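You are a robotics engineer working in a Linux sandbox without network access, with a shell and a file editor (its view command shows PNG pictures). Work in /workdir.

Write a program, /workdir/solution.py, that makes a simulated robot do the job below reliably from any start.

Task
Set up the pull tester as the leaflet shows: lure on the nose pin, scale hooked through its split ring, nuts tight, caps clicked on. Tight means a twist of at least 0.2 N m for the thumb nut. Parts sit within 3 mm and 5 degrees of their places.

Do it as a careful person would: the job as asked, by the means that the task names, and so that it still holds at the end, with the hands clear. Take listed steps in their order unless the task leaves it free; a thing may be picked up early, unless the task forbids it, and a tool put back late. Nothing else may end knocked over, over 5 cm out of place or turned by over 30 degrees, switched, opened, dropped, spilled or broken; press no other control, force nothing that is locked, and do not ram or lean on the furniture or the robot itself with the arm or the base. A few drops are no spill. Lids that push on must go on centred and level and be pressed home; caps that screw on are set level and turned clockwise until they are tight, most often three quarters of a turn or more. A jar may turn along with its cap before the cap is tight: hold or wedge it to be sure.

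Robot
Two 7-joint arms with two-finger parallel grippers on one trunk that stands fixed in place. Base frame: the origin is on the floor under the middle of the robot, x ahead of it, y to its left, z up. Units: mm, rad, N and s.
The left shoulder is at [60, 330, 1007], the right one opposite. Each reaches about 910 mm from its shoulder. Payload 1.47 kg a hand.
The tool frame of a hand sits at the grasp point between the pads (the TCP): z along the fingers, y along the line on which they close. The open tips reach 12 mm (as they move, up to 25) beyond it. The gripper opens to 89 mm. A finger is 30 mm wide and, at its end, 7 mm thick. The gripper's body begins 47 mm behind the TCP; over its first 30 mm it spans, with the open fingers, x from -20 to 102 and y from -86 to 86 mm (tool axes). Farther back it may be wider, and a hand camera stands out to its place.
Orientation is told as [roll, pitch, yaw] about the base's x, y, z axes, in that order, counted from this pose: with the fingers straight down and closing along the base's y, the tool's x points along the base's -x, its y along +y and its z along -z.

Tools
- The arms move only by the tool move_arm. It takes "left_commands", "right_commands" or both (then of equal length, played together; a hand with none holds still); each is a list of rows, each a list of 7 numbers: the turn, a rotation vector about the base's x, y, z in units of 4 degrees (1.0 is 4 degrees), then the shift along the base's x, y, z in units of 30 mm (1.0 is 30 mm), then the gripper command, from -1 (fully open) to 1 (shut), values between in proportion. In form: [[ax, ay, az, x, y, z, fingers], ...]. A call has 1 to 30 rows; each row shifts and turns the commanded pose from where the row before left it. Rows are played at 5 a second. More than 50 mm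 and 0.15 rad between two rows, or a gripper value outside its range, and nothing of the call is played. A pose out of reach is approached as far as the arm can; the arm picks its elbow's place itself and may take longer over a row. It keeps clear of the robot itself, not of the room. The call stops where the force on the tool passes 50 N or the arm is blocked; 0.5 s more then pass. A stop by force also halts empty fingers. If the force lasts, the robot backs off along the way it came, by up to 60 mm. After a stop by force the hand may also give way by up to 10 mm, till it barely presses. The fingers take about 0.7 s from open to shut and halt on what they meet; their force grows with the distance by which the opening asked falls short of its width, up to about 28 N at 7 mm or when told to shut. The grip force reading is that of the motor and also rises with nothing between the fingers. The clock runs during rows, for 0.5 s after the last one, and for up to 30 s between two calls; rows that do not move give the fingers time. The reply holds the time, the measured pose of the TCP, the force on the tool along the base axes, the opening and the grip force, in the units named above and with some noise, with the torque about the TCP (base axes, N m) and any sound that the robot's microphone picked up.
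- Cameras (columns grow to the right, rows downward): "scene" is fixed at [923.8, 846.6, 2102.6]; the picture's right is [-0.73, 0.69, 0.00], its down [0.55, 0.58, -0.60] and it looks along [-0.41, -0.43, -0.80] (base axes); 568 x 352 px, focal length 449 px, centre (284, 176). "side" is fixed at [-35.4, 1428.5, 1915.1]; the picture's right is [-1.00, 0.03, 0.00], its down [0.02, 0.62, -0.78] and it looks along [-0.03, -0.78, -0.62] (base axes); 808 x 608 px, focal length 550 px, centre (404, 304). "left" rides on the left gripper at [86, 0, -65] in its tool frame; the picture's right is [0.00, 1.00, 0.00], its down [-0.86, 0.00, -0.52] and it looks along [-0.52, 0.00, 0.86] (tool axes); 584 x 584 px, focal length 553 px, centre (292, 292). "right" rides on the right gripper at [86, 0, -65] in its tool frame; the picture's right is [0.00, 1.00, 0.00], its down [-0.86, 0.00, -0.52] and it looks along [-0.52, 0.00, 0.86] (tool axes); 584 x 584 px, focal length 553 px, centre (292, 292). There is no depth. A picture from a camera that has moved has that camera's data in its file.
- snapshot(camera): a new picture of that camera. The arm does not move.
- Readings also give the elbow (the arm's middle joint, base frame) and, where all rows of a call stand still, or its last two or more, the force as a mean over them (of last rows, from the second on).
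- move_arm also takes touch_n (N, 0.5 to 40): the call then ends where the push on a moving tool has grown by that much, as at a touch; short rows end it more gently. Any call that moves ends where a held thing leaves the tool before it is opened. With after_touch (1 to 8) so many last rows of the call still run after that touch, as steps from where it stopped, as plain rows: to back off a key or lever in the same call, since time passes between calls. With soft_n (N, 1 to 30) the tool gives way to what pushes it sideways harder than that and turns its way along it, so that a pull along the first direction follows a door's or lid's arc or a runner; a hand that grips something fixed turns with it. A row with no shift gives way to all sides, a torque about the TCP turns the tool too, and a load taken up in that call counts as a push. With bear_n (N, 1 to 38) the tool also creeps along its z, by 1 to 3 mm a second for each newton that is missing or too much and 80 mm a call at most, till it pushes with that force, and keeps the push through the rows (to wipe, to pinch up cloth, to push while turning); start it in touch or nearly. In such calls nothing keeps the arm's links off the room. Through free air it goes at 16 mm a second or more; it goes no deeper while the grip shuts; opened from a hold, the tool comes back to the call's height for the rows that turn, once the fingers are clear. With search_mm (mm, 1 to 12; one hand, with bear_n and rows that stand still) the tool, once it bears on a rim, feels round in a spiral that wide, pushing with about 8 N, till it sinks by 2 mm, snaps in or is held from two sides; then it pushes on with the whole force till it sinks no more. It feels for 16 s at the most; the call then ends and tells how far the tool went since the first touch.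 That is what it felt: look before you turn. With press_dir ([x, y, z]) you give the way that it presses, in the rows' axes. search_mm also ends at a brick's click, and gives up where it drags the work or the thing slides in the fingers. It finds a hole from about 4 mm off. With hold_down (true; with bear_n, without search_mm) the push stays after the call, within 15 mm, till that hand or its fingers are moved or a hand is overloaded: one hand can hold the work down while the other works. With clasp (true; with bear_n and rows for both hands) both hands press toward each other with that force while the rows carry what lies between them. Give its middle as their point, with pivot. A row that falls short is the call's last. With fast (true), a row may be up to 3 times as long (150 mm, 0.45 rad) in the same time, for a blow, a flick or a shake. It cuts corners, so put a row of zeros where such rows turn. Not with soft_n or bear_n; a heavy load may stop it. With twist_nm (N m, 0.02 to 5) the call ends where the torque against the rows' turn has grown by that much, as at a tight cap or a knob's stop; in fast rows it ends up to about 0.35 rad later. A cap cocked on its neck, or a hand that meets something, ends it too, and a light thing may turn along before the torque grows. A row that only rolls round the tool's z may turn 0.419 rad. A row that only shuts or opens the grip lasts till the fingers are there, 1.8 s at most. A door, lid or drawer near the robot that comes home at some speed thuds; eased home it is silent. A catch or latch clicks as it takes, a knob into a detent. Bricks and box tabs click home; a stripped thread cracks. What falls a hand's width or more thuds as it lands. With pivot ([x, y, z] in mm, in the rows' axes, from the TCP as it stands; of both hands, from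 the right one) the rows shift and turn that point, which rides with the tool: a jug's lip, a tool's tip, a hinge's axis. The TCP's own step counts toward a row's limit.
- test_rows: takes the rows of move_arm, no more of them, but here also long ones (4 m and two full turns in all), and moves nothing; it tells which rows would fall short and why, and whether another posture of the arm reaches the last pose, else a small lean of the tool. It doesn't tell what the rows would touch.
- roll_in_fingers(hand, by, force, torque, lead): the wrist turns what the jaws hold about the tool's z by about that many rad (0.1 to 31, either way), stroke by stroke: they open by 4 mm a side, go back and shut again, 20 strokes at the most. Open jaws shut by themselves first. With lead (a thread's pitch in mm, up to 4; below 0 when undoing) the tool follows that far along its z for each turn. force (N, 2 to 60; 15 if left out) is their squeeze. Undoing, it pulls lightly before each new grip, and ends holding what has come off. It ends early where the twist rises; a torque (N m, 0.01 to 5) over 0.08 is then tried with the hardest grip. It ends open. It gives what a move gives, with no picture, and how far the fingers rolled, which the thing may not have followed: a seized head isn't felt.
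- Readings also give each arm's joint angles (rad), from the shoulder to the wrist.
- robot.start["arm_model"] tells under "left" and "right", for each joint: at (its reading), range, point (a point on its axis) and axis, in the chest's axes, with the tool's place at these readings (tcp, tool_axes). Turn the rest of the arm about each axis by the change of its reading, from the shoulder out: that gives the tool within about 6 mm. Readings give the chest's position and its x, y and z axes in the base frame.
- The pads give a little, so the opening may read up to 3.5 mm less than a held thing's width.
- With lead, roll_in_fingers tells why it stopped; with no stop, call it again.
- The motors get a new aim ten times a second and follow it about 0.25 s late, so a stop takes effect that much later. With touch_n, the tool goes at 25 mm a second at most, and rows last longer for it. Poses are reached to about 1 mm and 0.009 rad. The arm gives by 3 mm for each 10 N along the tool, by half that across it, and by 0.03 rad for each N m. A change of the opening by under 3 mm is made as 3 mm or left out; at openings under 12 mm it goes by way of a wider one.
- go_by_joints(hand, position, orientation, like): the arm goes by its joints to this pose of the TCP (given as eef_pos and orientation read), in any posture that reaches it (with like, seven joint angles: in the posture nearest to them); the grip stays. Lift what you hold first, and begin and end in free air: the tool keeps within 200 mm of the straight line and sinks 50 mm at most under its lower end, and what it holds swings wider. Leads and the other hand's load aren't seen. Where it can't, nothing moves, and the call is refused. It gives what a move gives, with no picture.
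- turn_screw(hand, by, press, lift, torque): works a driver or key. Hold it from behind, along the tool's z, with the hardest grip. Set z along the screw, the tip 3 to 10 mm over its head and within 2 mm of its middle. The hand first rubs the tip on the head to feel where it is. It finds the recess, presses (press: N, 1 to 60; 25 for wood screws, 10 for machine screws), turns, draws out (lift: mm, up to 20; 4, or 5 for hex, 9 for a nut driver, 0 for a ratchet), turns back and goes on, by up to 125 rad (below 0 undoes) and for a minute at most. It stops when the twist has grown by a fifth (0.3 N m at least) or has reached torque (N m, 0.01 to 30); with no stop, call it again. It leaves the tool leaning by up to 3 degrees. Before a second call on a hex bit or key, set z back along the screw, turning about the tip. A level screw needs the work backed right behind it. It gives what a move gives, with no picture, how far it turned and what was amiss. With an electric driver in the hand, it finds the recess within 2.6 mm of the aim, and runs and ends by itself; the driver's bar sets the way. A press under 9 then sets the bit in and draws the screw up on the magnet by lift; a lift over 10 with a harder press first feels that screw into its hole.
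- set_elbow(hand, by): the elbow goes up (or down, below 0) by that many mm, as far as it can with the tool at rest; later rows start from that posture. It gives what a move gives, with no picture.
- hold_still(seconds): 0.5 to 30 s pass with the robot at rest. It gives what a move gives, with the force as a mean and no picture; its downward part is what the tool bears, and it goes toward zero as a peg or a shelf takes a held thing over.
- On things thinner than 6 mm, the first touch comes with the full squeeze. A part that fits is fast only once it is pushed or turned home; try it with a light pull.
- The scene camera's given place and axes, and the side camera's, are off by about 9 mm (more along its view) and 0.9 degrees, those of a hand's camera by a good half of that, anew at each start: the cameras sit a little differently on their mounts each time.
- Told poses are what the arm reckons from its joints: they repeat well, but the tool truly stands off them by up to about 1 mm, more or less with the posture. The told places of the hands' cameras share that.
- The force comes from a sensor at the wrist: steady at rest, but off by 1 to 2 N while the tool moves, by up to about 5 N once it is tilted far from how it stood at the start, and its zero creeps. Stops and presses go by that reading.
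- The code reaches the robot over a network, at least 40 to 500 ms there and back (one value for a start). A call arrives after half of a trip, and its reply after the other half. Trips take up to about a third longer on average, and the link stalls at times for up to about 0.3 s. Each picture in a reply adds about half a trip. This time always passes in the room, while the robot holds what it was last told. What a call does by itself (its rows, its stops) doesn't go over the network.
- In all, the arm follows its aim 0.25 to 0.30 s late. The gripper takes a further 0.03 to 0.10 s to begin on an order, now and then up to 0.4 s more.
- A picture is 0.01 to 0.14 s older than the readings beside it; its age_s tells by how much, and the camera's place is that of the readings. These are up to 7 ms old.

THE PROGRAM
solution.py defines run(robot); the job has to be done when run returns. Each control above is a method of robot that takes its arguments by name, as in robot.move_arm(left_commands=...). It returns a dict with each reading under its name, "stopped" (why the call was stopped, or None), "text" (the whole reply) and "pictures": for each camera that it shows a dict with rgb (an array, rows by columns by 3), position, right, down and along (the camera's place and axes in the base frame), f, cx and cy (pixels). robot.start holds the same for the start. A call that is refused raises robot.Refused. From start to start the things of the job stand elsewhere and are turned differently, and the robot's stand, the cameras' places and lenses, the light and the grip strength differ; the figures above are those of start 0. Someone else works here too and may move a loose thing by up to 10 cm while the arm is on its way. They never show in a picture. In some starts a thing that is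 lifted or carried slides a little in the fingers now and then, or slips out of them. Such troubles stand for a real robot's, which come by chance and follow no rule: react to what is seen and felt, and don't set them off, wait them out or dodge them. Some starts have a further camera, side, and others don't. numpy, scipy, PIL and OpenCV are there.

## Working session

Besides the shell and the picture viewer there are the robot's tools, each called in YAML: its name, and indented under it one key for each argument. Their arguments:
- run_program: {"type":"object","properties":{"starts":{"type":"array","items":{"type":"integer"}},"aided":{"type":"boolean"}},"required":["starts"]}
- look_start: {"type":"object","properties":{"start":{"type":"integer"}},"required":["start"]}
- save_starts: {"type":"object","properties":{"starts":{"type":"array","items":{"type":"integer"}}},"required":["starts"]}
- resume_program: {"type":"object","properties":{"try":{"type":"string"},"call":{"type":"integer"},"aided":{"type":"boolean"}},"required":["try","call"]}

Start 0 reads:
time: 0.0
left_eef_pos: [411.4, 210.8, 1023.4]
left_orientation: [0.0, 0.0, 0.002]
left_contact_force: [0.0, 0.0, 0.0]
left_ft_torque: [0.0, 0.0, 0.0]
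left_gripper_width: 88.9
left_finger_force: 0.1
left_joint angles: [0.661, -0.379, -0.286, 2.238, -0.108, 1.272, -2.712]
left_elbow: [19.9, 378.9, 1298.1]
right_eef_pos: [386.3, -562.5, 1097.5]
right_orientation: [0.0, 0.0, 0.0]
right_contact_force: [0.0, 0.0, 0.0]
right_ft_torque: [0.0, 0.0, 0.0]
right_gripper_width: 88.9
right_finger_force: 0.1
right_joint angles: [-0.86, -0.267, 0.204, 1.937, 0.054, 1.466, 2.473]
right_elbow: [49.9, -302.0, 1303.0]
chest position: [-0.0, -0.0, 1006.9]
chest axes: [[1.0, 0.0004, 0.0], [-0.0004, 1.0, 0.0], [0.0, 0.0, 1.0]]
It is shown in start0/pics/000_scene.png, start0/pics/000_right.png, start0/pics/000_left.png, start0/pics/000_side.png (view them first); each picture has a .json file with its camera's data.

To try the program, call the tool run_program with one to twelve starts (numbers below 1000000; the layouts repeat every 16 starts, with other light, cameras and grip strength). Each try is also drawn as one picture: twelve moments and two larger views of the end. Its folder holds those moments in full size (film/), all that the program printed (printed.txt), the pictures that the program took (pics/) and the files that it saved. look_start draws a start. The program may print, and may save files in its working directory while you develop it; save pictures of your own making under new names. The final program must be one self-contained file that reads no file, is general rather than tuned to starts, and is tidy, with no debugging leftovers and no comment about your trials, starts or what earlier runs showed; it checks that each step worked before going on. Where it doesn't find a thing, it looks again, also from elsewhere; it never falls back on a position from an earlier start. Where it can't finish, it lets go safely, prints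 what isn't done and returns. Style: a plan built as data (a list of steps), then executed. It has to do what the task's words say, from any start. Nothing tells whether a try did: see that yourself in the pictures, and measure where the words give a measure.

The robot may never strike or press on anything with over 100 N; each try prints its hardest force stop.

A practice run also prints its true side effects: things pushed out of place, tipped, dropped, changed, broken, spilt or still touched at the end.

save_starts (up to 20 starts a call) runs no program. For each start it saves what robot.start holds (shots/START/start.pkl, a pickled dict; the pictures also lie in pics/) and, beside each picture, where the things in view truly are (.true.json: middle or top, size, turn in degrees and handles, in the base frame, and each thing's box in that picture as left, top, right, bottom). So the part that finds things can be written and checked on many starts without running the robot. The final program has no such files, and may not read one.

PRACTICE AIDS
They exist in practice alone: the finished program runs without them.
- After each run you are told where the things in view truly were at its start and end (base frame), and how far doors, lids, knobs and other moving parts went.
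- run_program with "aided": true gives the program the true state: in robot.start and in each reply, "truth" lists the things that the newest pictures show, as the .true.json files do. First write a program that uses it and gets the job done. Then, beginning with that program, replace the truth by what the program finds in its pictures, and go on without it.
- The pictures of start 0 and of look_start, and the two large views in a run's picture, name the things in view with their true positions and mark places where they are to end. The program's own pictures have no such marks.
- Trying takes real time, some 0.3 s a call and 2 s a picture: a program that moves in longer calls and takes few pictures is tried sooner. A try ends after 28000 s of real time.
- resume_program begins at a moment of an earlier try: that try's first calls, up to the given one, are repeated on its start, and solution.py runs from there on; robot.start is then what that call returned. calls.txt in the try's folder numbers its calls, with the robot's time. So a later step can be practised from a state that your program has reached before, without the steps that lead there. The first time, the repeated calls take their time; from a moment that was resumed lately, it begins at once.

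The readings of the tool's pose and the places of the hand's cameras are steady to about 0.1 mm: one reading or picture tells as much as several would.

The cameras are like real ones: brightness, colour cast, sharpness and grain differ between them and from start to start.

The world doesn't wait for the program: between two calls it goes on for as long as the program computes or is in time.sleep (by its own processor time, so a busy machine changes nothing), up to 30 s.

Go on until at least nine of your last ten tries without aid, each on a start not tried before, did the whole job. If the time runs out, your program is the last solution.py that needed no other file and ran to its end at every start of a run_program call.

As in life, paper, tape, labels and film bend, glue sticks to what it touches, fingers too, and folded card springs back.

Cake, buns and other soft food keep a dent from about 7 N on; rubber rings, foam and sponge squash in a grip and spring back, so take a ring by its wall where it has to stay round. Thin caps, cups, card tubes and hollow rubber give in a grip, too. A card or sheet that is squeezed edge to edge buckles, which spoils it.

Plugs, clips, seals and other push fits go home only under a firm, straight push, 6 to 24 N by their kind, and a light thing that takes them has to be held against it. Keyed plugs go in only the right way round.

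```bash
cd /workdir; ls -laR . | head -50; for f in start0/pics/*.json; do echo $f; cat $f; echo; done; nproc; free -g; python3 -V; pip list 2>/dev/null
```

```text
.:
total 16
drwxr-xr-x  4 agent agent 4096 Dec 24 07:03 .
drwxr-xr-x 22 root  root  4096 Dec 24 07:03 ..
drwxr-xr-x  2 agent agent 4096 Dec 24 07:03 pics
drwxr-xr-x  3 agent agent 4096 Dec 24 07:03 start0

./pics:
total 8
drwxr-xr-x 2 agent agent 4096 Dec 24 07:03 .
drwxr-xr-x 4 agent agent 4096 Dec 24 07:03 ..

./start0:
total 12
drwxr-xr-x 3 agent agent 4096 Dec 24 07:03 .
drwxr-xr-x 4 agent agent 4096 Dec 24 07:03 ..
drwxr-xr-x 2 agent agent 4096 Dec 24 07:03 pics

./start0/pics:
total 1892
drwxr-xr-x 2 agent agent   4096 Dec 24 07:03 .
drwxr-xr-x 3 agent agent   4096 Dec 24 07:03 ..
-rw-r--r-- 1 agent agent    191 Jan  1  1970 000_left.json
-rw-r--r-- 1 agent agent 447337 Jan  1  1970 000_left.png
-rw-r--r-- 1 agent agent    194 Jan  1  1970 000_right.json
-rw-r--r-- 1 agent agent 323945 Jan  1  1970 000_right.png
-rw-r--r-- 1 agent agent    196 Jan  1  1970 000_scene.json
-rw-r--r-- 1 agent agent 372940 Jan  1  1970 000_scene.png
-rw-r--r-- 1 agent agent    196 Jan  1  1970 000_side.json
-rw-r--r-- 1 agent agent 755982 Jan  1  1970 000_side.png
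start0/pics/000_left.json
{"position": [325.1, 210.9, 1088.5], "right": [-0.0018, 1.0, 0.0003], "down": [0.8565, 0.0014, 0.516], "along": [0.516, 0.0012, -0.8565], "f": 553.2, "cx": 292.0, "cy": 292.0, "age_s": 0.037}
start0/pics/000_right.json
{"position": [299.5, -561.1, 1161.9], "right": [0.0004, 1.0, 0.0005], "down": [0.8563, -0.0006, 0.5164], "along": [0.5164, 0.0002, -0.8563], "f": 553.2, "cx": 292.0, "cy": 292.0, "age_s": 0.026}
start0/pics/000_scene.json
{"position": [923.8, 846.6, 2102.6], "right": [-0.7275, 0.6861, 0.0], "down": [0.5505, 0.5837, -0.5968], "along": [-0.4095, -0.4342, -0.8024], "f": 448.7, "cx": 284.0, "cy": 176.0, "age_s": 0.095}
start0/pics/000_side.json
{"position": [-35.4, 1428.5, 1915.1], "right": [-0.9995, 0.0324, 0.0], "down": [0.0202, 0.622, -0.7827], "along": [-0.0254, -0.7823, -0.6224], "f": 550.1, "cx": 404.0, "cy": 304.0, "age_s": 0.044}
2
               total        used        free      shared  buff/cache   available
Mem:               3           0           3           0           0           3
Swap:              0           0           0
Python 3.13.15
```

View /workdir/start0/pics/000_scene.png

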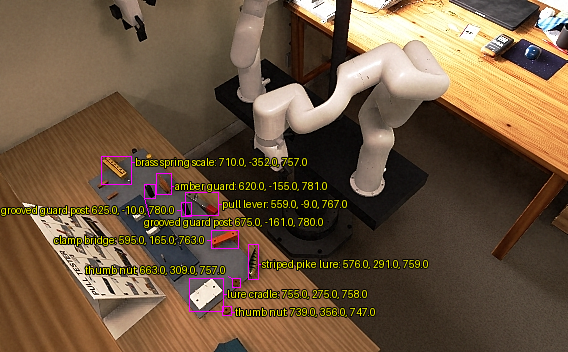

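View /workdir/start0/pics/000_right.png

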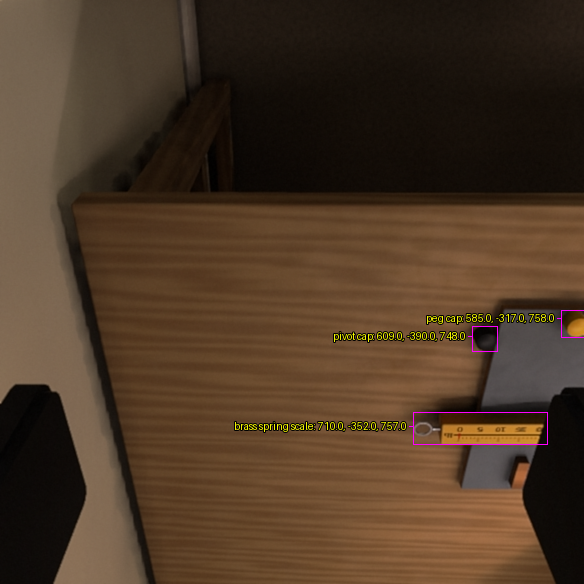

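View /workdir/start0/pics/000_left.png

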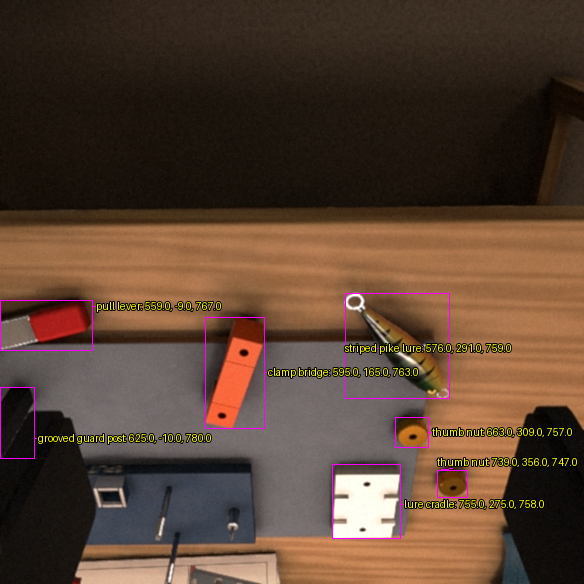

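View /workdir/start0/pics/000_side.png

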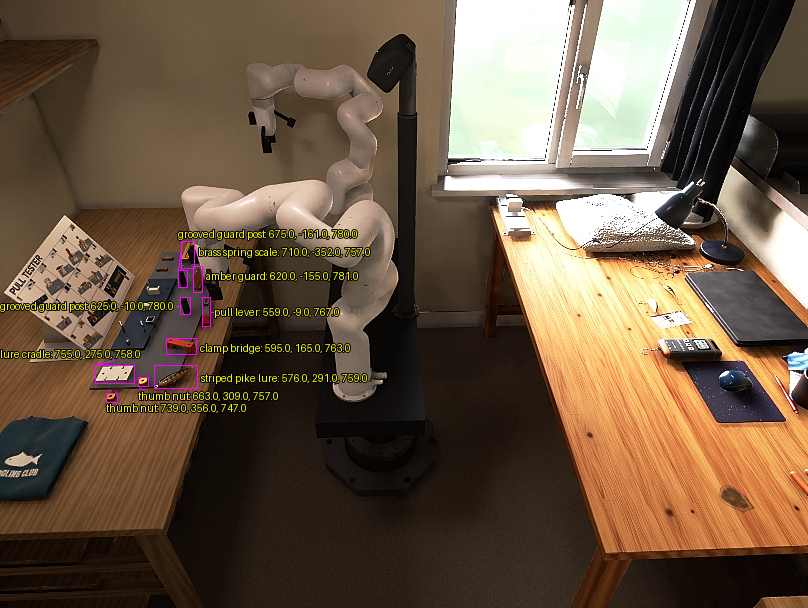

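save_starts:
  starts: [0,1,2,3,4,5,6,7,8,9,10,11,12,13,14,15]

```text
shots/0: start.pkl, pics/000_scene.true.json, pics/000_right.true.json, pics/000_left.true.json, pics/000_side.true.json
shots/1: start.pkl, pics/000_scene.true.json, pics/000_right.true.json, pics/000_left.true.json, pics/000_side.true.json
shots/2: start.pkl, pics/000_scene.true.json, pics/000_right.true.json, pics/000_left.true.json, pics/000_side.true.json
shots/3: start.pkl, pics/000_scene.true.json, pics/000_right.true.json, pics/000_left.true.json, pics/000_side.true.json
shots/4: start.pkl, pics/000_scene.true.json, pics/000_right.true.json, pics/000_left.true.json, pics/000_side.true.json
shots/5: start.pkl, pics/000_scene.true.json, pics/000_right.true.json, pics/000_left.true.json, pics/000_side.true.json
shots/6: start.pkl, pics/000_scene.true.json, pics/000_right.true.json, pics/000_left.true.json, pics/000_side.true.json
shots/7: start.pkl, pics/000_scene.true.json, pics/000_right.true.json, pics/000_left.true.json, pics/000_side.true.json
shots/8: start.pkl, pics/000_scene.true.json, pics/000_right.true.json, pics/000_left.true.json, pics/000_side.true.json
shots/9: start.pkl, pics/000_scene.true.json, pics/000_right.true.json, pics/000_left.true.json, pics/000_side.true.json
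shots/10: start.pkl, pics/000_scene.true.json, pics/000_right.true.json, pics/000_left.true.json, pics/000_side.true.json
shots/11: start.pkl, pics/000_scene.true.json, pics/000_right.true.json, pics/000_left.true.json, pics/000_side.true.json
shots/12: start.pkl, pics/000_scene.true.json, pics/000_right.true.json, pics/000_left.true.json, pics/000_side.true.json
shots/13: start.pkl, pics/000_scene.true.json, pics/000_right.true.json, pics/000_left.true.json, pics/000_side.true.json
shots/14: start.pkl, pics/000_scene.true.json, pics/000_right.true.json, pics/000_left.true.json, pics/000_side.true.json
shots/15: start.pkl, pics/000_scene.true.json, pics/000_right.true.json, pics/000_left.true.json, pics/000_side.true.json
```

look_start:
  start: 1

```text
time: 0.0
left_eef_pos: [440.2, 141.2, 993.7]
left_orientation: [0.0, 0.0, 0.0]
left_contact_force: [0.0, 0.0, 0.0]
left_ft_torque: [0.0, 0.0, 0.0]
left_gripper_width: 88.8
left_finger_force: 0.0
left_joint angles: [0.696, -0.169, -0.222, 2.142, -0.04, 1.166, -2.648]
left_elbow: [67.7, 338.0, 1303.9]
right_eef_pos: [404.7, -224.7, 1085.3]
right_orientation: [0.0, 0.0, 0.002]
right_contact_force: [0.0, 0.0, 0.0]
right_ft_torque: [0.0, 0.0, 0.0]
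right_gripper_width: 88.8
right_finger_force: 0.0
right_joint angles: [1.363, -0.627, -0.761, 2.072, -0.417, 1.553, -2.429]
right_elbow: [67.0, -475.0, 1267.0]
chest position: [-0.1, 0.0, 1007.0]
chest axes: [[1.0, 0.0004, 0.0], [-0.0004, 1.0, 0.0], [0.0, 0.0, 1.0]]
pictures: runs/002_start1/pics/000_scene.png, runs/002_start1/pics/000_right.png, runs/002_start1/pics/000_left.png, runs/002_start1/pics/000_side.png
```

View /workdir/runs/002_start1/pics/000_scene.png

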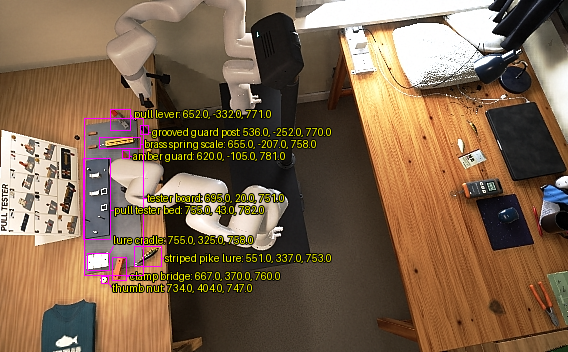

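View /workdir/runs/002_start1/pics/000_left.png

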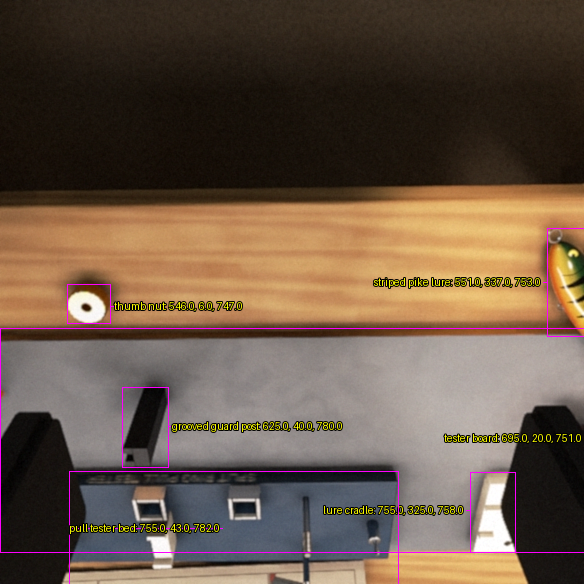

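View /workdir/runs/002_start1/pics/000_right.png

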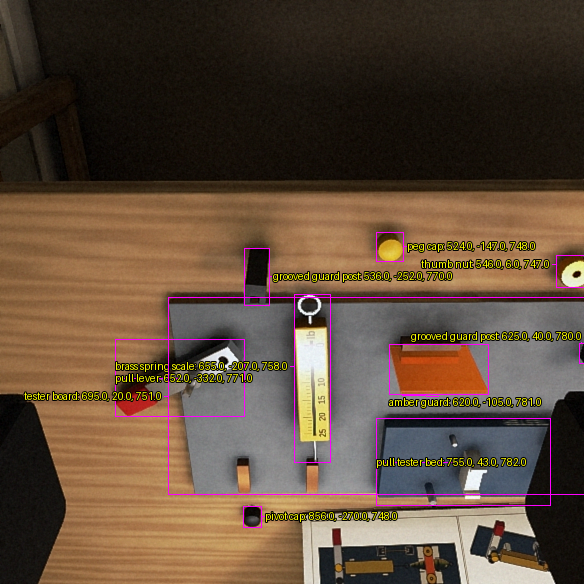

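```bash
cd /workdir; cat > tab.py <<'E'
import json,glob,pickle,sys
for s in map(int,sys.argv[1:]):
    d=pickle.load(open(f'shots/{s}/start.pkl','rb'))
    print('==',s,d['left_eef_pos'],d['right_eef_pos'],d['chest position'],list(d['pictures']),{c:(p['rgb'].shape[:2],p['f']) for c,p in d['pictures'].items()})
    t=json.load(open(f'shots/{s}/pics/000_scene.true.json'))
    for th in t['things']:
        print('  ',th['name'].ljust(22),th['centre'],th['size'],th['yaw'],th['tilt'],th['foot_top_z'],{k:v for k,v in th.items() if k not in('name','centre','size','yaw','tilt','foot_top_z','box')} or '')
E
python3 tab.py $(seq 0 7)
```

```text
== 0 [411.4, 210.8, 1023.4] [386.3, -562.5, 1097.5] [-0.0, -0.0, 1006.9] ['scene', 'right', 'left', 'side'] {'scene': ((352, 568), 448.7), 'right': ((584, 584), 553.2), 'left': ((584, 584), 553.2), 'side': ((608, 808), 550.1)}
   lure cradle            [755.0, 275.0, 758.0] [56.0, 88.0, 17.0] -90.0 0 [750.0, 767.0] 
   striped pike lure      [576.0, 291.0, 759.0] [127.0, 28.0, 18.0] -139.0 0 [750.0, 768.0] 
   clamp bridge           [595.0, 165.0, 763.0] [22.0, 86.0, 27.0] 72.0 0 [750.0, 776.0] 
   pull lever             [559.0, -9.0, 767.0] [22.0, 137.0, 42.0] -166.0 16 [740.0, 795.0] 
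   brass spring scale     [710.0, -352.0, 757.0] [189.0, 28.0, 27.0] -85.0 4 [737.0, 777.0] 
   grooved guard post     [625.0, -10.0, 780.0] [16.0, 16.0, 60.0] -90.0 0 [750.0, 810.0] 
   grooved guard post     [675.0, -161.0, 780.0] [16.0, 16.0, 60.0] -85.0 0 [750.0, 810.0] 
   amber guard            [620.0, -155.0, 781.0] [69.0, 4.0, 62.0] -90.0 0 [750.0, 812.0] 
   thumb nut              [663.0, 309.0, 757.0] [26.0, 25.0, 14.0] -102.0 0 [750.0, 764.0] 
   thumb nut              [739.0, 356.0, 747.0] [26.0, 25.0, 14.0] 77.0 0 [740.0, 754.0] 
   pivot cap              [609.0, -390.0, 748.0] [19.0, 19.0, 16.0] 109.0 0 [740.0, 756.0] 
   peg cap                [585.0, -317.0, 758.0] [19.0, 19.0, 16.0] 163.0 0 [750.0, 766.0] 
== 1 [440.2, 141.2, 993.7] [404.7, -224.7, 1085.3] [-0.1, 0.0, 1007.0] ['scene', 'right', 'left', 'side'] {'scene': ((352, 568), 348.4), 'right': ((584, 584), 553.2), 'left': ((584, 584), 553.2), 'side': ((608, 808), 432.6)}
   lure cradle            [755.0, 325.0, 758.0] [56.0, 88.0, 17.0] -90.0 0 [750.0, 767.0] 
   striped pike lure      [551.0, 337.0, 753.0] [127.0, 28.0, 18.0] 31.0 14 [734.0, 772.0] 
   clamp bridge           [667.0, 370.0, 760.0] [22.0, 86.0, 27.0] 160.0 9 [740.0, 780.0] 
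   pull lever             [652.0, -332.0, 771.0] [22.0, 137.0, 42.0] 33.0 9 [740.0, 802.0] 
   brass spring scale     [655.0, -207.0, 758.0] [189.0, 28.0, 27.0] -177.0 3 [740.0, 776.0] 
   grooved guard post     [625.0, 40.0, 780.0] [16.0, 16.0, 60.0] -90.0 0 [750.0, 810.0] 
   grooved guard post     [536.0, -252.0, 770.0] [16.0, 16.0, 60.0] -6.0 0 [740.0, 800.0] 
   amber guard            [620.0, -105.0, 781.0] [69.0, 4.0, 62.0] -90.0 0 [750.0, 812.0] 
   thumb nut              [734.0, 404.0, 747.0] [26.0, 25.0, 14.0] -158.0 0 [740.0, 754.0] 
   thumb nut              [546.0, 6.0, 747.0] [26.0, 25.0, 14.0] 129.0 0 [740.0, 754.0] 
   pivot cap              [856.0, -270.0, 748.0] [19.0, 19.0, 16.0] -10.0 0 [740.0, 756.0] 
   peg cap                [524.0, -147.0, 748.0] [19.0, 19.0, 16.0] 60.0 0 [740.0, 756.0] 
   tester board           [695.0, 20.0, 751.0] [700.0, 240.0, 22.0] -90.0 0 [740.0, 762.0] 
   pull tester bed        [755.0, 43.0, 782.0] [360.0, 100.0, 64.0] -90.0 0 [750.0, 814.0] 
== 2 [350.8, 175.2, 1100.5] [373.6, -579.3, 1069.6] [0.0, 0.1, 1007.0] ['scene', 'right', 'left', 'side'] {'scene': ((352, 568), 315.3), 'right': ((584, 584), 553.2), 'left': ((584, 584), 553.2), 'side': ((608, 808), 518.5)}
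   lure cradle            [755.0, 375.0, 758.0] [56.0, 88.0, 17.0] -90.0 0 [750.0, 767.0] 
   striped pike lure      [648.0, 291.0, 759.0] [127.0, 28.0, 18.0] 66.0 0 [750.0, 768.0] 
   clamp bridge           [574.0, 417.0, 751.0] [22.0, 86.0, 27.0] -46.0 90 [740.0, 762.0] 
   pull lever             [538.0, -170.0, 761.0] [22.0, 137.0, 42.0] 16.0 0 [740.0, 782.0] 
   brass spring scale     [765.0, -260.0, 762.0] [189.0, 28.0, 27.0] 54.0 7 [738.0, 786.0] 
   grooved guard post     [625.0, 90.0, 780.0] [16.0, 16.0, 60.0] -90.0 0 [750.0, 810.0] 
   grooved guard post     [677.0, -218.0, 780.0] [16.0, 16.0, 60.0] -87.0 0 [750.0, 810.0] 
   amber guard            [620.0, -55.0, 781.0] [69.0, 4.0, 62.0] -90.0 0 [750.0, 812.0] 
   thumb nut              [565.0, 254.0, 749.0] [26.0, 25.0, 14.0] 129.0 22 [736.0, 763.0] 
   thumb nut              [557.0, 182.0, 747.0] [26.0, 25.0, 14.0] 117.0 0 [740.0, 754.0] 
   pivot cap              [672.0, -271.0, 758.0] [19.0, 19.0, 16.0] -22.0 0 [750.0, 766.0] 
   peg cap                [627.0, 130.0, 758.0] [19.0, 19.0, 16.0] 131.0 0 [750.0, 766.0] 
== 3 [377.3, 104.5, 1097.6] [416.4, -202.2, 1072.4] [-0.1, 0.0, 1007.1] ['scene', 'right', 'left', 'side'] {'scene': ((352, 568), 403.7), 'right': ((584, 584), 553.2), 'left': ((584, 584), 553.2), 'side': ((608, 808), 618.5)}
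   lure cradle            [755.0, 275.0, 758.0] [56.0, 88.0, 17.0] -90.0 0 [750.0, 767.0] 
   striped pike lure      [532.0, 73.0, 749.0] [127.0, 28.0, 18.0] -99.0 0 [740.0, 758.0] 
   clamp bridge           [563.0, 203.0, 760.0] [22.0, 86.0, 27.0] -87.0 9 [740.0, 780.0] 
   pull lever             [644.0, -273.0, 771.0] [22.0, 137.0, 42.0] 130.0 0 [750.0, 792.0] 
   brass spring scale     [780.0, -285.0, 766.0] [189.0, 28.0, 27.0] -90.0 0 [752.0, 779.0] 
   grooved guard post     [625.0, -10.0, 780.0] [16.0, 16.0, 60.0] -90.0 0 [750.0, 810.0] 
   grooved guard post     [536.0, -218.0, 770.0] [16.0, 16.0, 60.0] -26.0 0 [740.0, 800.0] 
   amber guard            [620.0, -155.0, 781.0] [69.0, 4.0, 62.0] -90.0 0 [750.0, 812.0] 
   thumb nut              [677.0, 275.0, 757.0] [26.0, 25.0, 14.0] 75.0 0 [750.0, 764.0] 
   thumb nut              [596.0, 36.0, 757.0] [26.0, 25.0, 14.0] -124.0 0 [750.0, 764.0] 
   pivot cap              [536.0, -105.0, 748.0] [19.0, 19.0, 16.0] -161.0 0 [740.0, 756.0] 
   peg cap                [880.0, -298.0, 748.0] [19.0, 19.0, 16.0] 151.0 0 [740.0, 756.0] 
== 4 [441.1, 441.7, 1071.1] [462.0, 25.5, 1028.3] [-0.0, -0.1, 1007.1] ['scene', 'right', 'left', 'side'] {'scene': ((352, 568), 465.4), 'right': ((584, 584), 553.2), 'left': ((584, 584), 553.2), 'side': ((608, 808), 541.4)}
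   lure cradle            [705.0, 375.0, 758.0] [56.0, 88.0, 17.0] -90.0 0 [750.0, 767.0] 
   striped pike lure      [513.0, 381.0, 750.0] [127.0, 28.0, 18.0] -87.0 16 [737.0, 762.0] 
   clamp bridge           [621.0, 485.0, 753.0] [22.0, 86.0, 27.0] -71.0 0 [740.0, 766.0] 
   pull lever             [476.0, 95.0, 761.0] [22.0, 137.0, 42.0] -163.0 0 [740.0, 782.0] 
   brass spring scale     [783.0, -256.0, 754.0] [189.0, 28.0, 27.0] -81.0 90 [740.0, 768.0] 
   grooved guard post     [575.0, 90.0, 780.0] [16.0, 16.0, 60.0] -90.0 0 [750.0, 810.0] 
   grooved guard post     [486.0, 200.0, 770.0] [16.0, 16.0, 60.0] 39.0 0 [740.0, 800.0] 
   amber guard            [570.0, -55.0, 781.0] [69.0, 4.0, 62.0] -90.0 0 [750.0, 812.0] 
   thumb nut              [759.0, 311.0, 757.0] [26.0, 25.0, 14.0] -161.0 0 [750.0, 764.0] 
   thumb nut              [607.0, 401.0, 757.0] [26.0, 25.0, 14.0] -12.0 0 [750.0, 764.0] 
   pivot cap              [614.0, -93.0, 758.0] [19.0, 19.0, 16.0] -37.0 0 [750.0, 766.0] 
   peg cap                [500.0, -43.0, 748.0] [19.0, 19.0, 16.0] 24.0 0 [740.0, 756.0] 
   tester board           [645.0, 70.0, 751.0] [700.0, 240.0, 22.0] -90.0 0 [740.0, 762.0] 
   pull tester bed        [705.0, 93.0, 782.0] [360.0, 100.0, 64.0] -90.0 0 [750.0, 814.0] 
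== 5 [363.8, 285.9, 1092.6] [381.5, -84.8, 1084.3] [-0.0, 0.0, 1006.9] ['scene', 'right', 'left', 'side'] {'scene': ((352, 568), 311.0), 'right': ((584, 584), 553.2), 'left': ((584, 584), 553.2), 'side': ((608, 808), 552.1)}
   lure cradle            [705.0, 375.0, 758.0] [56.0, 88.0, 17.0] -90.0 0 [750.0, 767.0] 
   striped pike lure      [600.0, 212.0, 759.0] [127.0, 28.0, 18.0] -90.0 0 [750.0, 768.0] 
   clamp bridge           [690.0, 306.0, 763.0] [22.0, 86.0, 27.0] -90.0 0 [750.0, 776.0] 
   pull lever             [660.0, -176.0, 771.0] [22.0, 137.0, 42.0] 0.0 0 [750.0, 792.0] 
   brass spring scale     [667.0, -309.0, 754.0] [189.0, 28.0, 27.0] 7.0 90 [740.0, 768.0] 
   grooved guard post     [575.0, 90.0, 780.0] [16.0, 16.0, 60.0] -90.0 0 [750.0, 810.0] 
   grooved guard post     [499.0, 28.0, 770.0] [16.0, 16.0, 60.0] -18.0 0 [740.0, 800.0] 
   amber guard            [570.0, -55.0, 781.0] [69.0, 4.0, 62.0] -90.0 0 [750.0, 812.0] 
   thumb nut              [621.0, 347.0, 757.0] [26.0, 25.0, 14.0] -103.0 0 [750.0, 764.0] 
   thumb nut              [546.0, 250.0, 757.0] [26.0, 25.0, 14.0] -123.0 0 [750.0, 764.0] 
   pivot cap              [787.0, -188.0, 748.0] [19.0, 19.0, 16.0] -96.0 0 [740.0, 756.0] 
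   peg cap                [489.0, -91.0, 748.0] [19.0, 19.0, 16.0] -130.0 0 [740.0, 756.0] 
== 6 [481.0, 130.0, 1033.4] [521.9, -291.3, 1007.2] [-0.1, -0.1, 1007.0] ['scene', 'right', 'left', 'side'] {'scene': ((352, 568), 468.8), 'right': ((584, 584), 553.2), 'left': ((584, 584), 553.2), 'side': ((608, 808), 462.3)}
   lure cradle            [705.0, 225.0, 758.0] [56.0, 88.0, 17.0] -90.0 0 [750.0, 767.0] 
   striped pike lure      [540.0, 39.0, 759.0] [127.0, 28.0, 18.0] 6.0 0 [750.0, 768.0] 
   clamp bridge           [592.0, 157.0, 763.0] [22.0, 86.0, 27.0] -61.0 0 [750.0, 776.0] 
   pull lever             [493.0, -318.0, 766.0] [22.0, 137.0, 42.0] 159.0 9 [740.0, 792.0] 
   brass spring scale     [767.0, -386.0, 761.0] [189.0, 28.0, 27.0] -48.0 17 [726.0, 795.0] 
   grooved guard post     [575.0, -60.0, 780.0] [16.0, 16.0, 60.0] -90.0 0 [750.0, 810.0] 
   grooved guard post     [499.0, -83.0, 770.0] [16.0, 16.0, 60.0] 17.0 0 [740.0, 800.0] 
   amber guard            [570.0, -205.0, 781.0] [69.0, 4.0, 62.0] -90.0 0 [750.0, 812.0] 
   thumb nut              [527.0, 95.0, 757.0] [26.0, 25.0, 14.0] -174.0 0 [750.0, 764.0] 
   thumb nut              [493.0, -15.0, 747.0] [26.0, 25.0, 14.0] -57.0 0 [740.0, 754.0] 
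   pivot cap              [624.0, -246.0, 758.0] [19.0, 19.0, 16.0] -129.0 0 [750.0, 766.0] 
   peg cap                [657.0, -454.0, 748.0] [19.0, 19.0, 16.0] -171.0 0 [740.0, 756.0] 
   tester board           [645.0, -80.0, 751.0] [700.0, 240.0, 22.0] -90.0 0 [740.0, 762.0] 
   pull tester bed        [705.0, -57.0, 782.0] [360.0, 100.0, 64.0] -90.0 0 [750.0, 814.0] 
== 7 [415.9, 203.6, 1026.1] [377.9, -103.4, 1066.0] [0.0, 0.1, 1007.1] ['scene', 'right', 'left', 'side'] {'scene': ((352, 568), 429.4), 'right': ((584, 584), 553.2), 'left': ((584, 584), 553.2), 'side': ((608, 808), 462.9)}
   lure cradle            [705.0, 325.0, 758.0] [56.0, 88.0, 17.0] -90.0 0 [750.0, 767.0] 
   striped pike lure      [543.0, 291.0, 759.0] [127.0, 28.0, 18.0] -154.0 0 [750.0, 768.0] 
   clamp bridge           [586.0, 185.0, 763.0] [22.0, 86.0, 27.0] 121.0 0 [750.0, 776.0] 
   pull lever             [485.0, -296.0, 763.0] [22.0, 137.0, 42.0] 30.0 32 [739.0, 788.0] 
   brass spring scale     [684.0, -336.0, 754.0] [189.0, 28.0, 27.0] 98.0 1 [739.0, 770.0] 
   grooved guard post     [575.0, 40.0, 780.0] [16.0, 16.0, 60.0] -90.0 0 [750.0, 810.0] 
   grooved guard post     [571.0, -197.0, 780.0] [16.0, 16.0, 60.0] -31.0 0 [750.0, 810.0] 
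   amber guard            [570.0, -105.0, 781.0] [69.0, 4.0, 62.0] -90.0 0 [750.0, 812.0] 
   thumb nut              [509.0, 118.0, 747.0] [26.0, 25.0, 14.0] -133.0 0 [740.0, 754.0] 
   thumb nut              [631.0, 383.0, 747.0] [26.0, 25.0, 14.0] 99.0 0 [740.0, 754.0] 
   pivot cap              [478.0, -117.0, 748.0] [19.0, 19.0, 16.0] -86.0 0 [740.0, 756.0] 
   peg cap                [471.0, -196.0, 748.0] [19.0, 19.0, 16.0] -16.0 0 [740.0, 756.0] 
   tester board           [645.0, 20.0, 751.0] [700.0, 240.0, 22.0] -90.0 0 [740.0, 762.0] 
   pull tester bed        [705.0, 43.0, 782.0] [360.0, 100.0, 64.0] -90.0 0 [750.0, 814.0] 
```

```bash
cd /workdir; python3 tab.py $(seq 8 15)
```

```text
== 8 [431.6, 167.5, 1012.0] [441.8, -136.2, 1029.3] [0.1, 0.2, 1007.0] ['scene', 'right', 'left', 'side'] {'scene': ((352, 568), 334.2), 'right': ((584, 584), 553.2), 'left': ((584, 584), 553.2), 'side': ((608, 808), 593.9)}
   lure cradle            [705.0, 325.0, 758.0] [56.0, 88.0, 17.0] -90.0 0 [750.0, 767.0] 
   striped pike lure      [620.0, 143.0, 759.0] [127.0, 28.0, 18.0] -95.0 0 [750.0, 768.0] 
   clamp bridge           [648.0, 462.0, 753.0] [22.0, 86.0, 27.0] -95.0 0 [740.0, 766.0] 
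   pull lever             [660.0, -227.0, 771.0] [22.0, 137.0, 42.0] 0.0 0 [750.0, 792.0] 
   brass spring scale     [730.0, -236.0, 766.0] [189.0, 28.0, 27.0] -90.0 0 [752.0, 779.0] 
   grooved guard post     [575.0, 40.0, 780.0] [16.0, 16.0, 60.0] -90.0 0 [750.0, 810.0] 
   grooved guard post     [671.0, -329.0, 780.0] [16.0, 16.0, 60.0] -172.0 0 [750.0, 810.0] 
   amber guard            [570.0, -105.0, 781.0] [69.0, 4.0, 62.0] -90.0 0 [750.0, 812.0] 
   thumb nut              [493.0, 78.0, 747.0] [26.0, 25.0, 14.0] 56.0 0 [740.0, 754.0] 
   thumb nut              [572.0, 337.0, 757.0] [26.0, 25.0, 14.0] -61.0 0 [750.0, 764.0] 
   pivot cap              [793.0, -299.0, 748.0] [19.0, 19.0, 16.0] 82.0 0 [740.0, 756.0] 
   peg cap                [514.0, 35.0, 748.0] [19.0, 19.0, 16.0] 136.0 0 [740.0, 756.0] 
   tester board           [645.0, 20.0, 751.0] [700.0, 240.0, 22.0] -90.0 0 [740.0, 762.0] 
   pull tester bed        [705.0, 43.0, 782.0] [360.0, 100.0, 64.0] -90.0 0 [750.0, 814.0] 
== 9 [404.5, 225.7, 1097.4] [434.2, -159.6, 1068.8] [0.1, -0.0, 1007.0] ['scene', 'right', 'left', 'side'] {'scene': ((352, 568), 390.6), 'right': ((584, 584), 553.2), 'left': ((584, 584), 553.2), 'side': ((608, 808), 510.5)}
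   lure cradle            [705.0, 325.0, 758.0] [56.0, 88.0, 17.0] -90.0 0 [750.0, 767.0] 
   striped pike lure      [520.0, 144.0, 758.0] [127.0, 28.0, 18.0] -7.0 16 [732.0, 784.0] 
   clamp bridge           [537.0, 392.0, 751.0] [22.0, 86.0, 27.0] 99.0 90 [740.0, 762.0] 
   pull lever             [555.0, -209.0, 771.0] [22.0, 137.0, 42.0] -94.0 0 [750.0, 792.0] 
   brass spring scale     [652.0, -376.0, 754.0] [189.0, 28.0, 27.0] 15.0 90 [740.0, 768.0] 
   grooved guard post     [575.0, 40.0, 780.0] [16.0, 16.0, 60.0] -90.0 0 [750.0, 810.0] 
   grooved guard post     [546.0, 5.0, 780.0] [16.0, 16.0, 60.0] -91.0 0 [750.0, 810.0] 
   amber guard            [570.0, -105.0, 781.0] [69.0, 4.0, 62.0] -90.0 0 [750.0, 812.0] 
   thumb nut              [619.0, 209.0, 757.0] [26.0, 25.0, 14.0] 148.0 0 [750.0, 764.0] 
   thumb nut              [803.0, 270.0, 747.0] [26.0, 25.0, 14.0] 150.0 0 [740.0, 754.0] 
   pivot cap              [484.0, 100.0, 748.0] [19.0, 19.0, 16.0] 15.0 0 [740.0, 756.0] 
   peg cap                [623.0, -135.0, 758.0] [19.0, 19.0, 16.0] -47.0 0 [750.0, 766.0] 
   tester board           [645.0, 20.0, 751.0] [700.0, 240.0, 22.0] -90.0 0 [740.0, 762.0] 
== 10 [370.6, 126.3, 1076.0] [427.0, -177.9, 1016.5] [-0.1, -0.1, 1007.2] ['scene', 'right', 'left', 'side'] {'scene': ((352, 568), 411.7), 'right': ((584, 584), 553.2), 'left': ((584, 584), 553.2), 'side': ((608, 808), 489.3)}
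   lure cradle            [705.0, 125.0, 758.0] [56.0, 88.0, 17.0] -90.0 0 [750.0, 767.0] 
   striped pike lure      [600.0, -38.0, 759.0] [127.0, 28.0, 18.0] -90.0 0 [750.0, 768.0] 
   clamp bridge           [478.0, 110.0, 753.0] [22.0, 86.0, 27.0] -166.0 0 [740.0, 766.0] 
   pull lever             [479.0, -226.0, 761.0] [22.0, 137.0, 42.0] -151.0 0 [740.0, 782.0] 
   brass spring scale     [809.0, -500.0, 748.0] [189.0, 28.0, 27.0] 113.0 3 [730.0, 766.0] 
   grooved guard post     [575.0, -160.0, 780.0] [16.0, 16.0, 60.0] -90.0 0 [750.0, 810.0] 
   grooved guard post     [559.0, -70.0, 780.0] [16.0, 16.0, 60.0] -143.0 0 [750.0, 810.0] 
   amber guard            [570.0, -305.0, 781.0] [69.0, 4.0, 62.0] -90.0 0 [750.0, 812.0] 
   thumb nut              [591.0, 212.0, 747.0] [26.0, 25.0, 14.0] -46.0 0 [740.0, 754.0] 
   thumb nut              [753.0, 59.0, 757.0] [26.0, 25.0, 14.0] 105.0 0 [750.0, 764.0] 
   peg cap                [635.0, -457.0, 758.0] [19.0, 19.0, 16.0] 49.0 0 [750.0, 766.0] 
   tester board           [645.0, -180.0, 751.0] [700.0, 240.0, 22.0] -90.0 0 [740.0, 762.0] 
   pull tester bed        [705.0, -157.0, 782.0] [360.0, 100.0, 64.0] -90.0 0 [750.0, 814.0] 
== 11 [426.0, 180.1, 1031.1] [381.2, -89.8, 1069.8] [-0.0, -0.1, 1007.1] ['scene', 'right', 'left', 'side'] {'scene': ((352, 568), 472.0), 'right': ((584, 584), 553.2), 'left': ((584, 584), 553.2), 'side': ((608, 808), 450.7)}
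   lure cradle            [705.0, 325.0, 758.0] [56.0, 88.0, 17.0] -90.0 0 [750.0, 767.0] 
   striped pike lure      [494.0, 28.0, 749.0] [127.0, 28.0, 18.0] -97.0 0 [740.0, 758.0] 
   clamp bridge           [629.0, 453.0, 753.0] [22.0, 86.0, 27.0] 158.0 0 [740.0, 766.0] 
   pull lever             [643.0, -294.0, 771.0] [22.0, 137.0, 42.0] 16.0 0 [750.0, 792.0] 
   brass spring scale     [615.0, -49.0, 758.0] [189.0, 28.0, 27.0] 87.0 3 [740.0, 776.0] 
   grooved guard post     [575.0, 40.0, 780.0] [16.0, 16.0, 60.0] -90.0 0 [750.0, 810.0] 
   grooved guard post     [526.0, -179.0, 780.0] [16.0, 16.0, 60.0] -130.0 0 [750.0, 810.0] 
   amber guard            [570.0, -105.0, 781.0] [69.0, 4.0, 62.0] -90.0 0 [750.0, 812.0] 
   thumb nut              [559.0, 217.0, 757.0] [26.0, 25.0, 14.0] -36.0 0 [750.0, 764.0] 
   thumb nut              [519.0, 383.0, 747.0] [26.0, 25.0, 14.0] -167.0 0 [740.0, 754.0] 
   pivot cap              [559.0, -223.0, 758.0] [19.0, 19.0, 16.0] 158.0 0 [750.0, 766.0] 
   peg cap                [574.0, -317.0, 758.0] [19.0, 19.0, 16.0] -76.0 0 [750.0, 766.0] 
   tester board           [645.0, 20.0, 751.0] [700.0, 240.0, 22.0] -90.0 0 [740.0, 762.0] 
   pull tester bed        [705.0, 43.0, 782.0] [360.0, 100.0, 64.0] -90.0 0 [750.0, 814.0] 
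== 12 [440.3, 263.2, 1027.9] [486.3, -91.1, 991.8] [-0.0, -0.0, 1006.7] ['scene', 'right', 'left', 'side'] {'scene': ((352, 568), 340.0), 'right': ((584, 584), 553.2), 'left': ((584, 584), 553.2), 'side': ((608, 808), 573.1)}
   lure cradle            [755.0, 425.0, 758.0] [56.0, 88.0, 17.0] -90.0 0 [750.0, 767.0] 
   striped pike lure      [595.0, 281.0, 759.0] [127.0, 28.0, 18.0] 58.0 0 [750.0, 768.0] 
   clamp bridge           [650.0, 468.0, 760.0] [22.0, 86.0, 27.0] 164.0 9 [740.0, 780.0] 
   pull lever             [698.0, -124.0, 771.0] [22.0, 137.0, 42.0] -25.0 0 [750.0, 792.0] 
   brass spring scale     [821.0, -219.0, 761.0] [189.0, 28.0, 27.0] 124.0 6 [738.0, 784.0] 
   grooved guard post     [625.0, 140.0, 780.0] [16.0, 16.0, 60.0] -90.0 0 [750.0, 810.0] 
   grooved guard post     [555.0, -264.0, 748.0] [16.0, 16.0, 60.0] 37.0 90 [740.0, 756.0] 
   amber guard            [620.0, -5.0, 781.0] [69.0, 4.0, 62.0] -90.0 0 [750.0, 812.0] 
   thumb nut              [560.0, 116.0, 747.0] [26.0, 25.0, 14.0] -47.0 0 [740.0, 754.0] 
   thumb nut              [558.0, 445.0, 747.0] [26.0, 25.0, 14.0] 137.0 0 [740.0, 754.0] 
   pivot cap              [666.0, 162.0, 758.0] [19.0, 19.0, 16.0] -84.0 0 [750.0, 766.0] 
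   peg cap                [531.0, 20.0, 748.0] [19.0, 19.0, 16.0] 45.0 0 [740.0, 756.0] 
   tester board           [695.0, 120.0, 751.0] [700.0, 240.0, 22.0] -90.0 0 [740.0, 762.0] 
   pull tester bed        [755.0, 143.0, 782.0] [360.0, 100.0, 64.0] -90.0 0 [750.0, 814.0] 
== 13 [413.6, 207.6, 1030.4] [439.0, -147.7, 1049.0] [0.1, 0.1, 1007.0] ['scene', 'right', 'left', 'side'] {'scene': ((352, 568), 401.3), 'right': ((584, 584), 553.2), 'left': ((584, 584), 553.2), 'side': ((608, 808), 420.2)}
   lure cradle            [705.0, 225.0, 758.0] [56.0, 88.0, 17.0] -90.0 0 [750.0, 767.0] 
   striped pike lure      [496.0, 43.0, 752.0] [127.0, 28.0, 18.0] -17.0 6 [737.0, 768.0] 
   clamp bridge           [690.0, 156.0, 763.0] [22.0, 86.0, 27.0] -90.0 0 [750.0, 776.0] 
   pull lever             [625.0, -323.0, 771.0] [22.0, 137.0, 42.0] 50.0 0 [750.0, 792.0] 
   brass spring scale     [654.0, -445.0, 751.0] [189.0, 28.0, 27.0] 178.0 23 [732.0, 770.0] 
   grooved guard post     [575.0, -60.0, 780.0] [16.0, 16.0, 60.0] -90.0 0 [750.0, 810.0] 
   grooved guard post     [600.0, -167.0, 780.0] [16.0, 16.0, 60.0] 33.0 0 [750.0, 810.0] 
   amber guard            [570.0, -205.0, 781.0] [69.0, 4.0, 62.0] -90.0 0 [750.0, 812.0] 
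   thumb nut              [517.0, -51.0, 751.0] [26.0, 25.0, 14.0] -101.0 47 [735.0, 767.0] 
   thumb nut              [555.0, 260.0, 757.0] [26.0, 25.0, 14.0] -77.0 0 [750.0, 764.0] 
   pivot cap              [511.0, -172.0, 749.0] [19.0, 19.0, 16.0] 92.0 90 [736.0, 763.0] 
   tester board           [645.0, -80.0, 751.0] [700.0, 240.0, 22.0] -90.0 0 [740.0, 762.0] 
   pull tester bed        [705.0, -57.0, 782.0] [360.0, 100.0, 64.0] -90.0 0 [750.0, 814.0] 
== 14 [429.6, 173.1, 1042.6] [424.2, -183.4, 1058.4] [-0.2, 0.1, 1006.8] ['scene', 'right', 'left', 'side'] {'scene': ((352, 568), 446.6), 'right': ((584, 584), 553.2), 'left': ((584, 584), 553.2), 'side': ((608, 808), 444.0)}
   lure cradle            [705.0, 325.0, 758.0] [56.0, 88.0, 17.0] -90.0 0 [750.0, 767.0] 
   striped pike lure      [507.0, 324.0, 752.0] [127.0, 28.0, 18.0] -57.0 15 [734.0, 770.0] 
   clamp bridge           [552.0, 181.0, 763.0] [22.0, 86.0, 27.0] 68.0 0 [750.0, 776.0] 
   pull lever             [518.0, -288.0, 770.0] [22.0, 137.0, 42.0] -61.0 8 [740.0, 800.0] 
   brass spring scale     [678.0, -330.0, 755.0] [189.0, 28.0, 27.0] -58.0 9 [728.0, 782.0] 
   grooved guard post     [575.0, 40.0, 780.0] [16.0, 16.0, 60.0] -90.0 0 [750.0, 810.0] 
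   grooved guard post     [607.0, -32.0, 780.0] [16.0, 16.0, 60.0] 126.0 0 [750.0, 810.0] 
   amber guard            [570.0, -105.0, 781.0] [69.0, 4.0, 62.0] -90.0 0 [750.0, 812.0] 
   thumb nut              [570.0, 414.0, 747.0] [26.0, 25.0, 14.0] -88.0 0 [740.0, 754.0] 
   thumb nut              [616.0, 91.0, 757.0] [26.0, 25.0, 14.0] -149.0 0 [750.0, 764.0] 
   pivot cap              [477.0, -126.0, 749.0] [19.0, 19.0, 16.0] -106.0 90 [739.0, 760.0] 
   peg cap                [795.0, -162.0, 748.0] [19.0, 19.0, 16.0] -8.0 180 [740.0, 756.0] 
   tester board           [645.0, 20.0, 751.0] [700.0, 240.0, 22.0] -90.0 0 [740.0, 762.0] 
   pull tester bed        [705.0, 43.0, 782.0] [360.0, 100.0, 64.0] -90.0 0 [750.0, 814.0] 
== 15 [393.1, 244.5, 1057.3] [446.2, -122.4, 1030.1] [0.0, 0.1, 1007.0] ['scene', 'right', 'left', 'side'] {'scene': ((352, 568), 330.8), 'right': ((584, 584), 553.2), 'left': ((584, 584), 553.2), 'side': ((608, 808), 451.4)}
   lure cradle            [755.0, 375.0, 758.0] [56.0, 88.0, 17.0] -90.0 0 [750.0, 767.0] 
   striped pike lure      [650.0, 212.0, 759.0] [127.0, 28.0, 18.0] -90.0 0 [750.0, 768.0] 
   clamp bridge           [604.0, 223.0, 763.0] [22.0, 86.0, 27.0] -174.0 0 [750.0, 776.0] 
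   pull lever             [710.0, -177.0, 771.0] [22.0, 137.0, 42.0] 0.0 0 [750.0, 792.0] 
   brass spring scale     [790.0, -244.0, 764.0] [189.0, 28.0, 27.0] 93.0 7 [739.0, 789.0] 
   grooved guard post     [625.0, 90.0, 780.0] [16.0, 16.0, 60.0] -90.0 0 [750.0, 810.0] 
   grooved guard post     [675.0, 39.0, 780.0] [16.0, 16.0, 60.0] -142.0 0 [750.0, 810.0] 
   amber guard            [620.0, -55.0, 781.0] [69.0, 4.0, 62.0] -90.0 0 [750.0, 812.0] 
   thumb nut              [526.0, 151.0, 747.0] [26.0, 25.0, 14.0] -173.0 0 [740.0, 754.0] 
   thumb nut              [635.0, 450.0, 747.0] [26.0, 25.0, 14.0] -63.0 0 [740.0, 754.0] 
   pivot cap              [638.0, -273.0, 758.0] [19.0, 19.0, 16.0] -44.0 0 [750.0, 766.0] 
   peg cap                [533.0, 60.0, 748.0] [19.0, 19.0, 16.0] 92.0 0 [740.0, 756.0] 
   tester board           [695.0, 70.0, 751.0] [700.0, 240.0, 22.0] -90.0 0 [740.0, 762.0] 
```

```bash
cd /workdir; mkdir -p dev; cat > dev/base.py <<'E'
import numpy as np, math, pickle, json
from scipy.spatial.transform import Rotation as Rot
R0=np.diag([-1.,1.,-1.])
def rpy2R(o): return Rot.from_euler('xyz',o).as_matrix()@R0
def R2rpy(R): return Rot.from_matrix(R@R0.T).as_euler('xyz')
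class Bot:
    def __init__(s,robot):
        s.r=robot; s.last=robot.start; s.g={'left':-1,'right':-1}
    def pose(s,h):
        return np.array(s.last[h+'_eef_pos'],float), rpy2R(s.last[h+'_orientation'])
    def go(s,h,p,R,g=None,step=40,rstep=0.13,**kw):
        if g is not None: s.g[h]=g
        p0,Rc=s.pose(h)
        d=np.array(p,float)-p0; rv=Rot.from_matrix(R@Rc.T).as_rotvec()
        n=max(1,int(math.ceil(max(np.linalg.norm(d)/step,np.linalg.norm(rv)/rstep))))
        row=list(rv/n/math.radians(4))+list(d/n/30)+[s.g[h]]
        rows=[row]*n
        while rows:
            s.last=s.r.move_arm(**{h+'_commands':rows[:30]},**kw); rows=rows[30:]
        return s.last
    def snap(s,c):
        r=s.r.snapshot(camera=c); return r['pictures'][c]
E
cat dev/base.py > solution.py; cat >> solution.py <<'E'
def run(robot):
    b=Bot(robot)
    r=b.go('right',[450,-350,1050],rpy2R([0,0,0]))
    print(r['text']); print(list(r['pictures']))
    for p,o in [([620,20,1030],[0,-0.5,0]),([720,110,950],[0,-0.45,0]),([720,-70,950],[0,-0.45,0]),([760,110,1020],[0,-0.45,0]),([760,-70,1020],[0,-0.45,0])]:
        r=b.go('left',p,rpy2R(o))
        print(r['text']); print(list(r['pictures']))
E
```

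```text
(no output)
```

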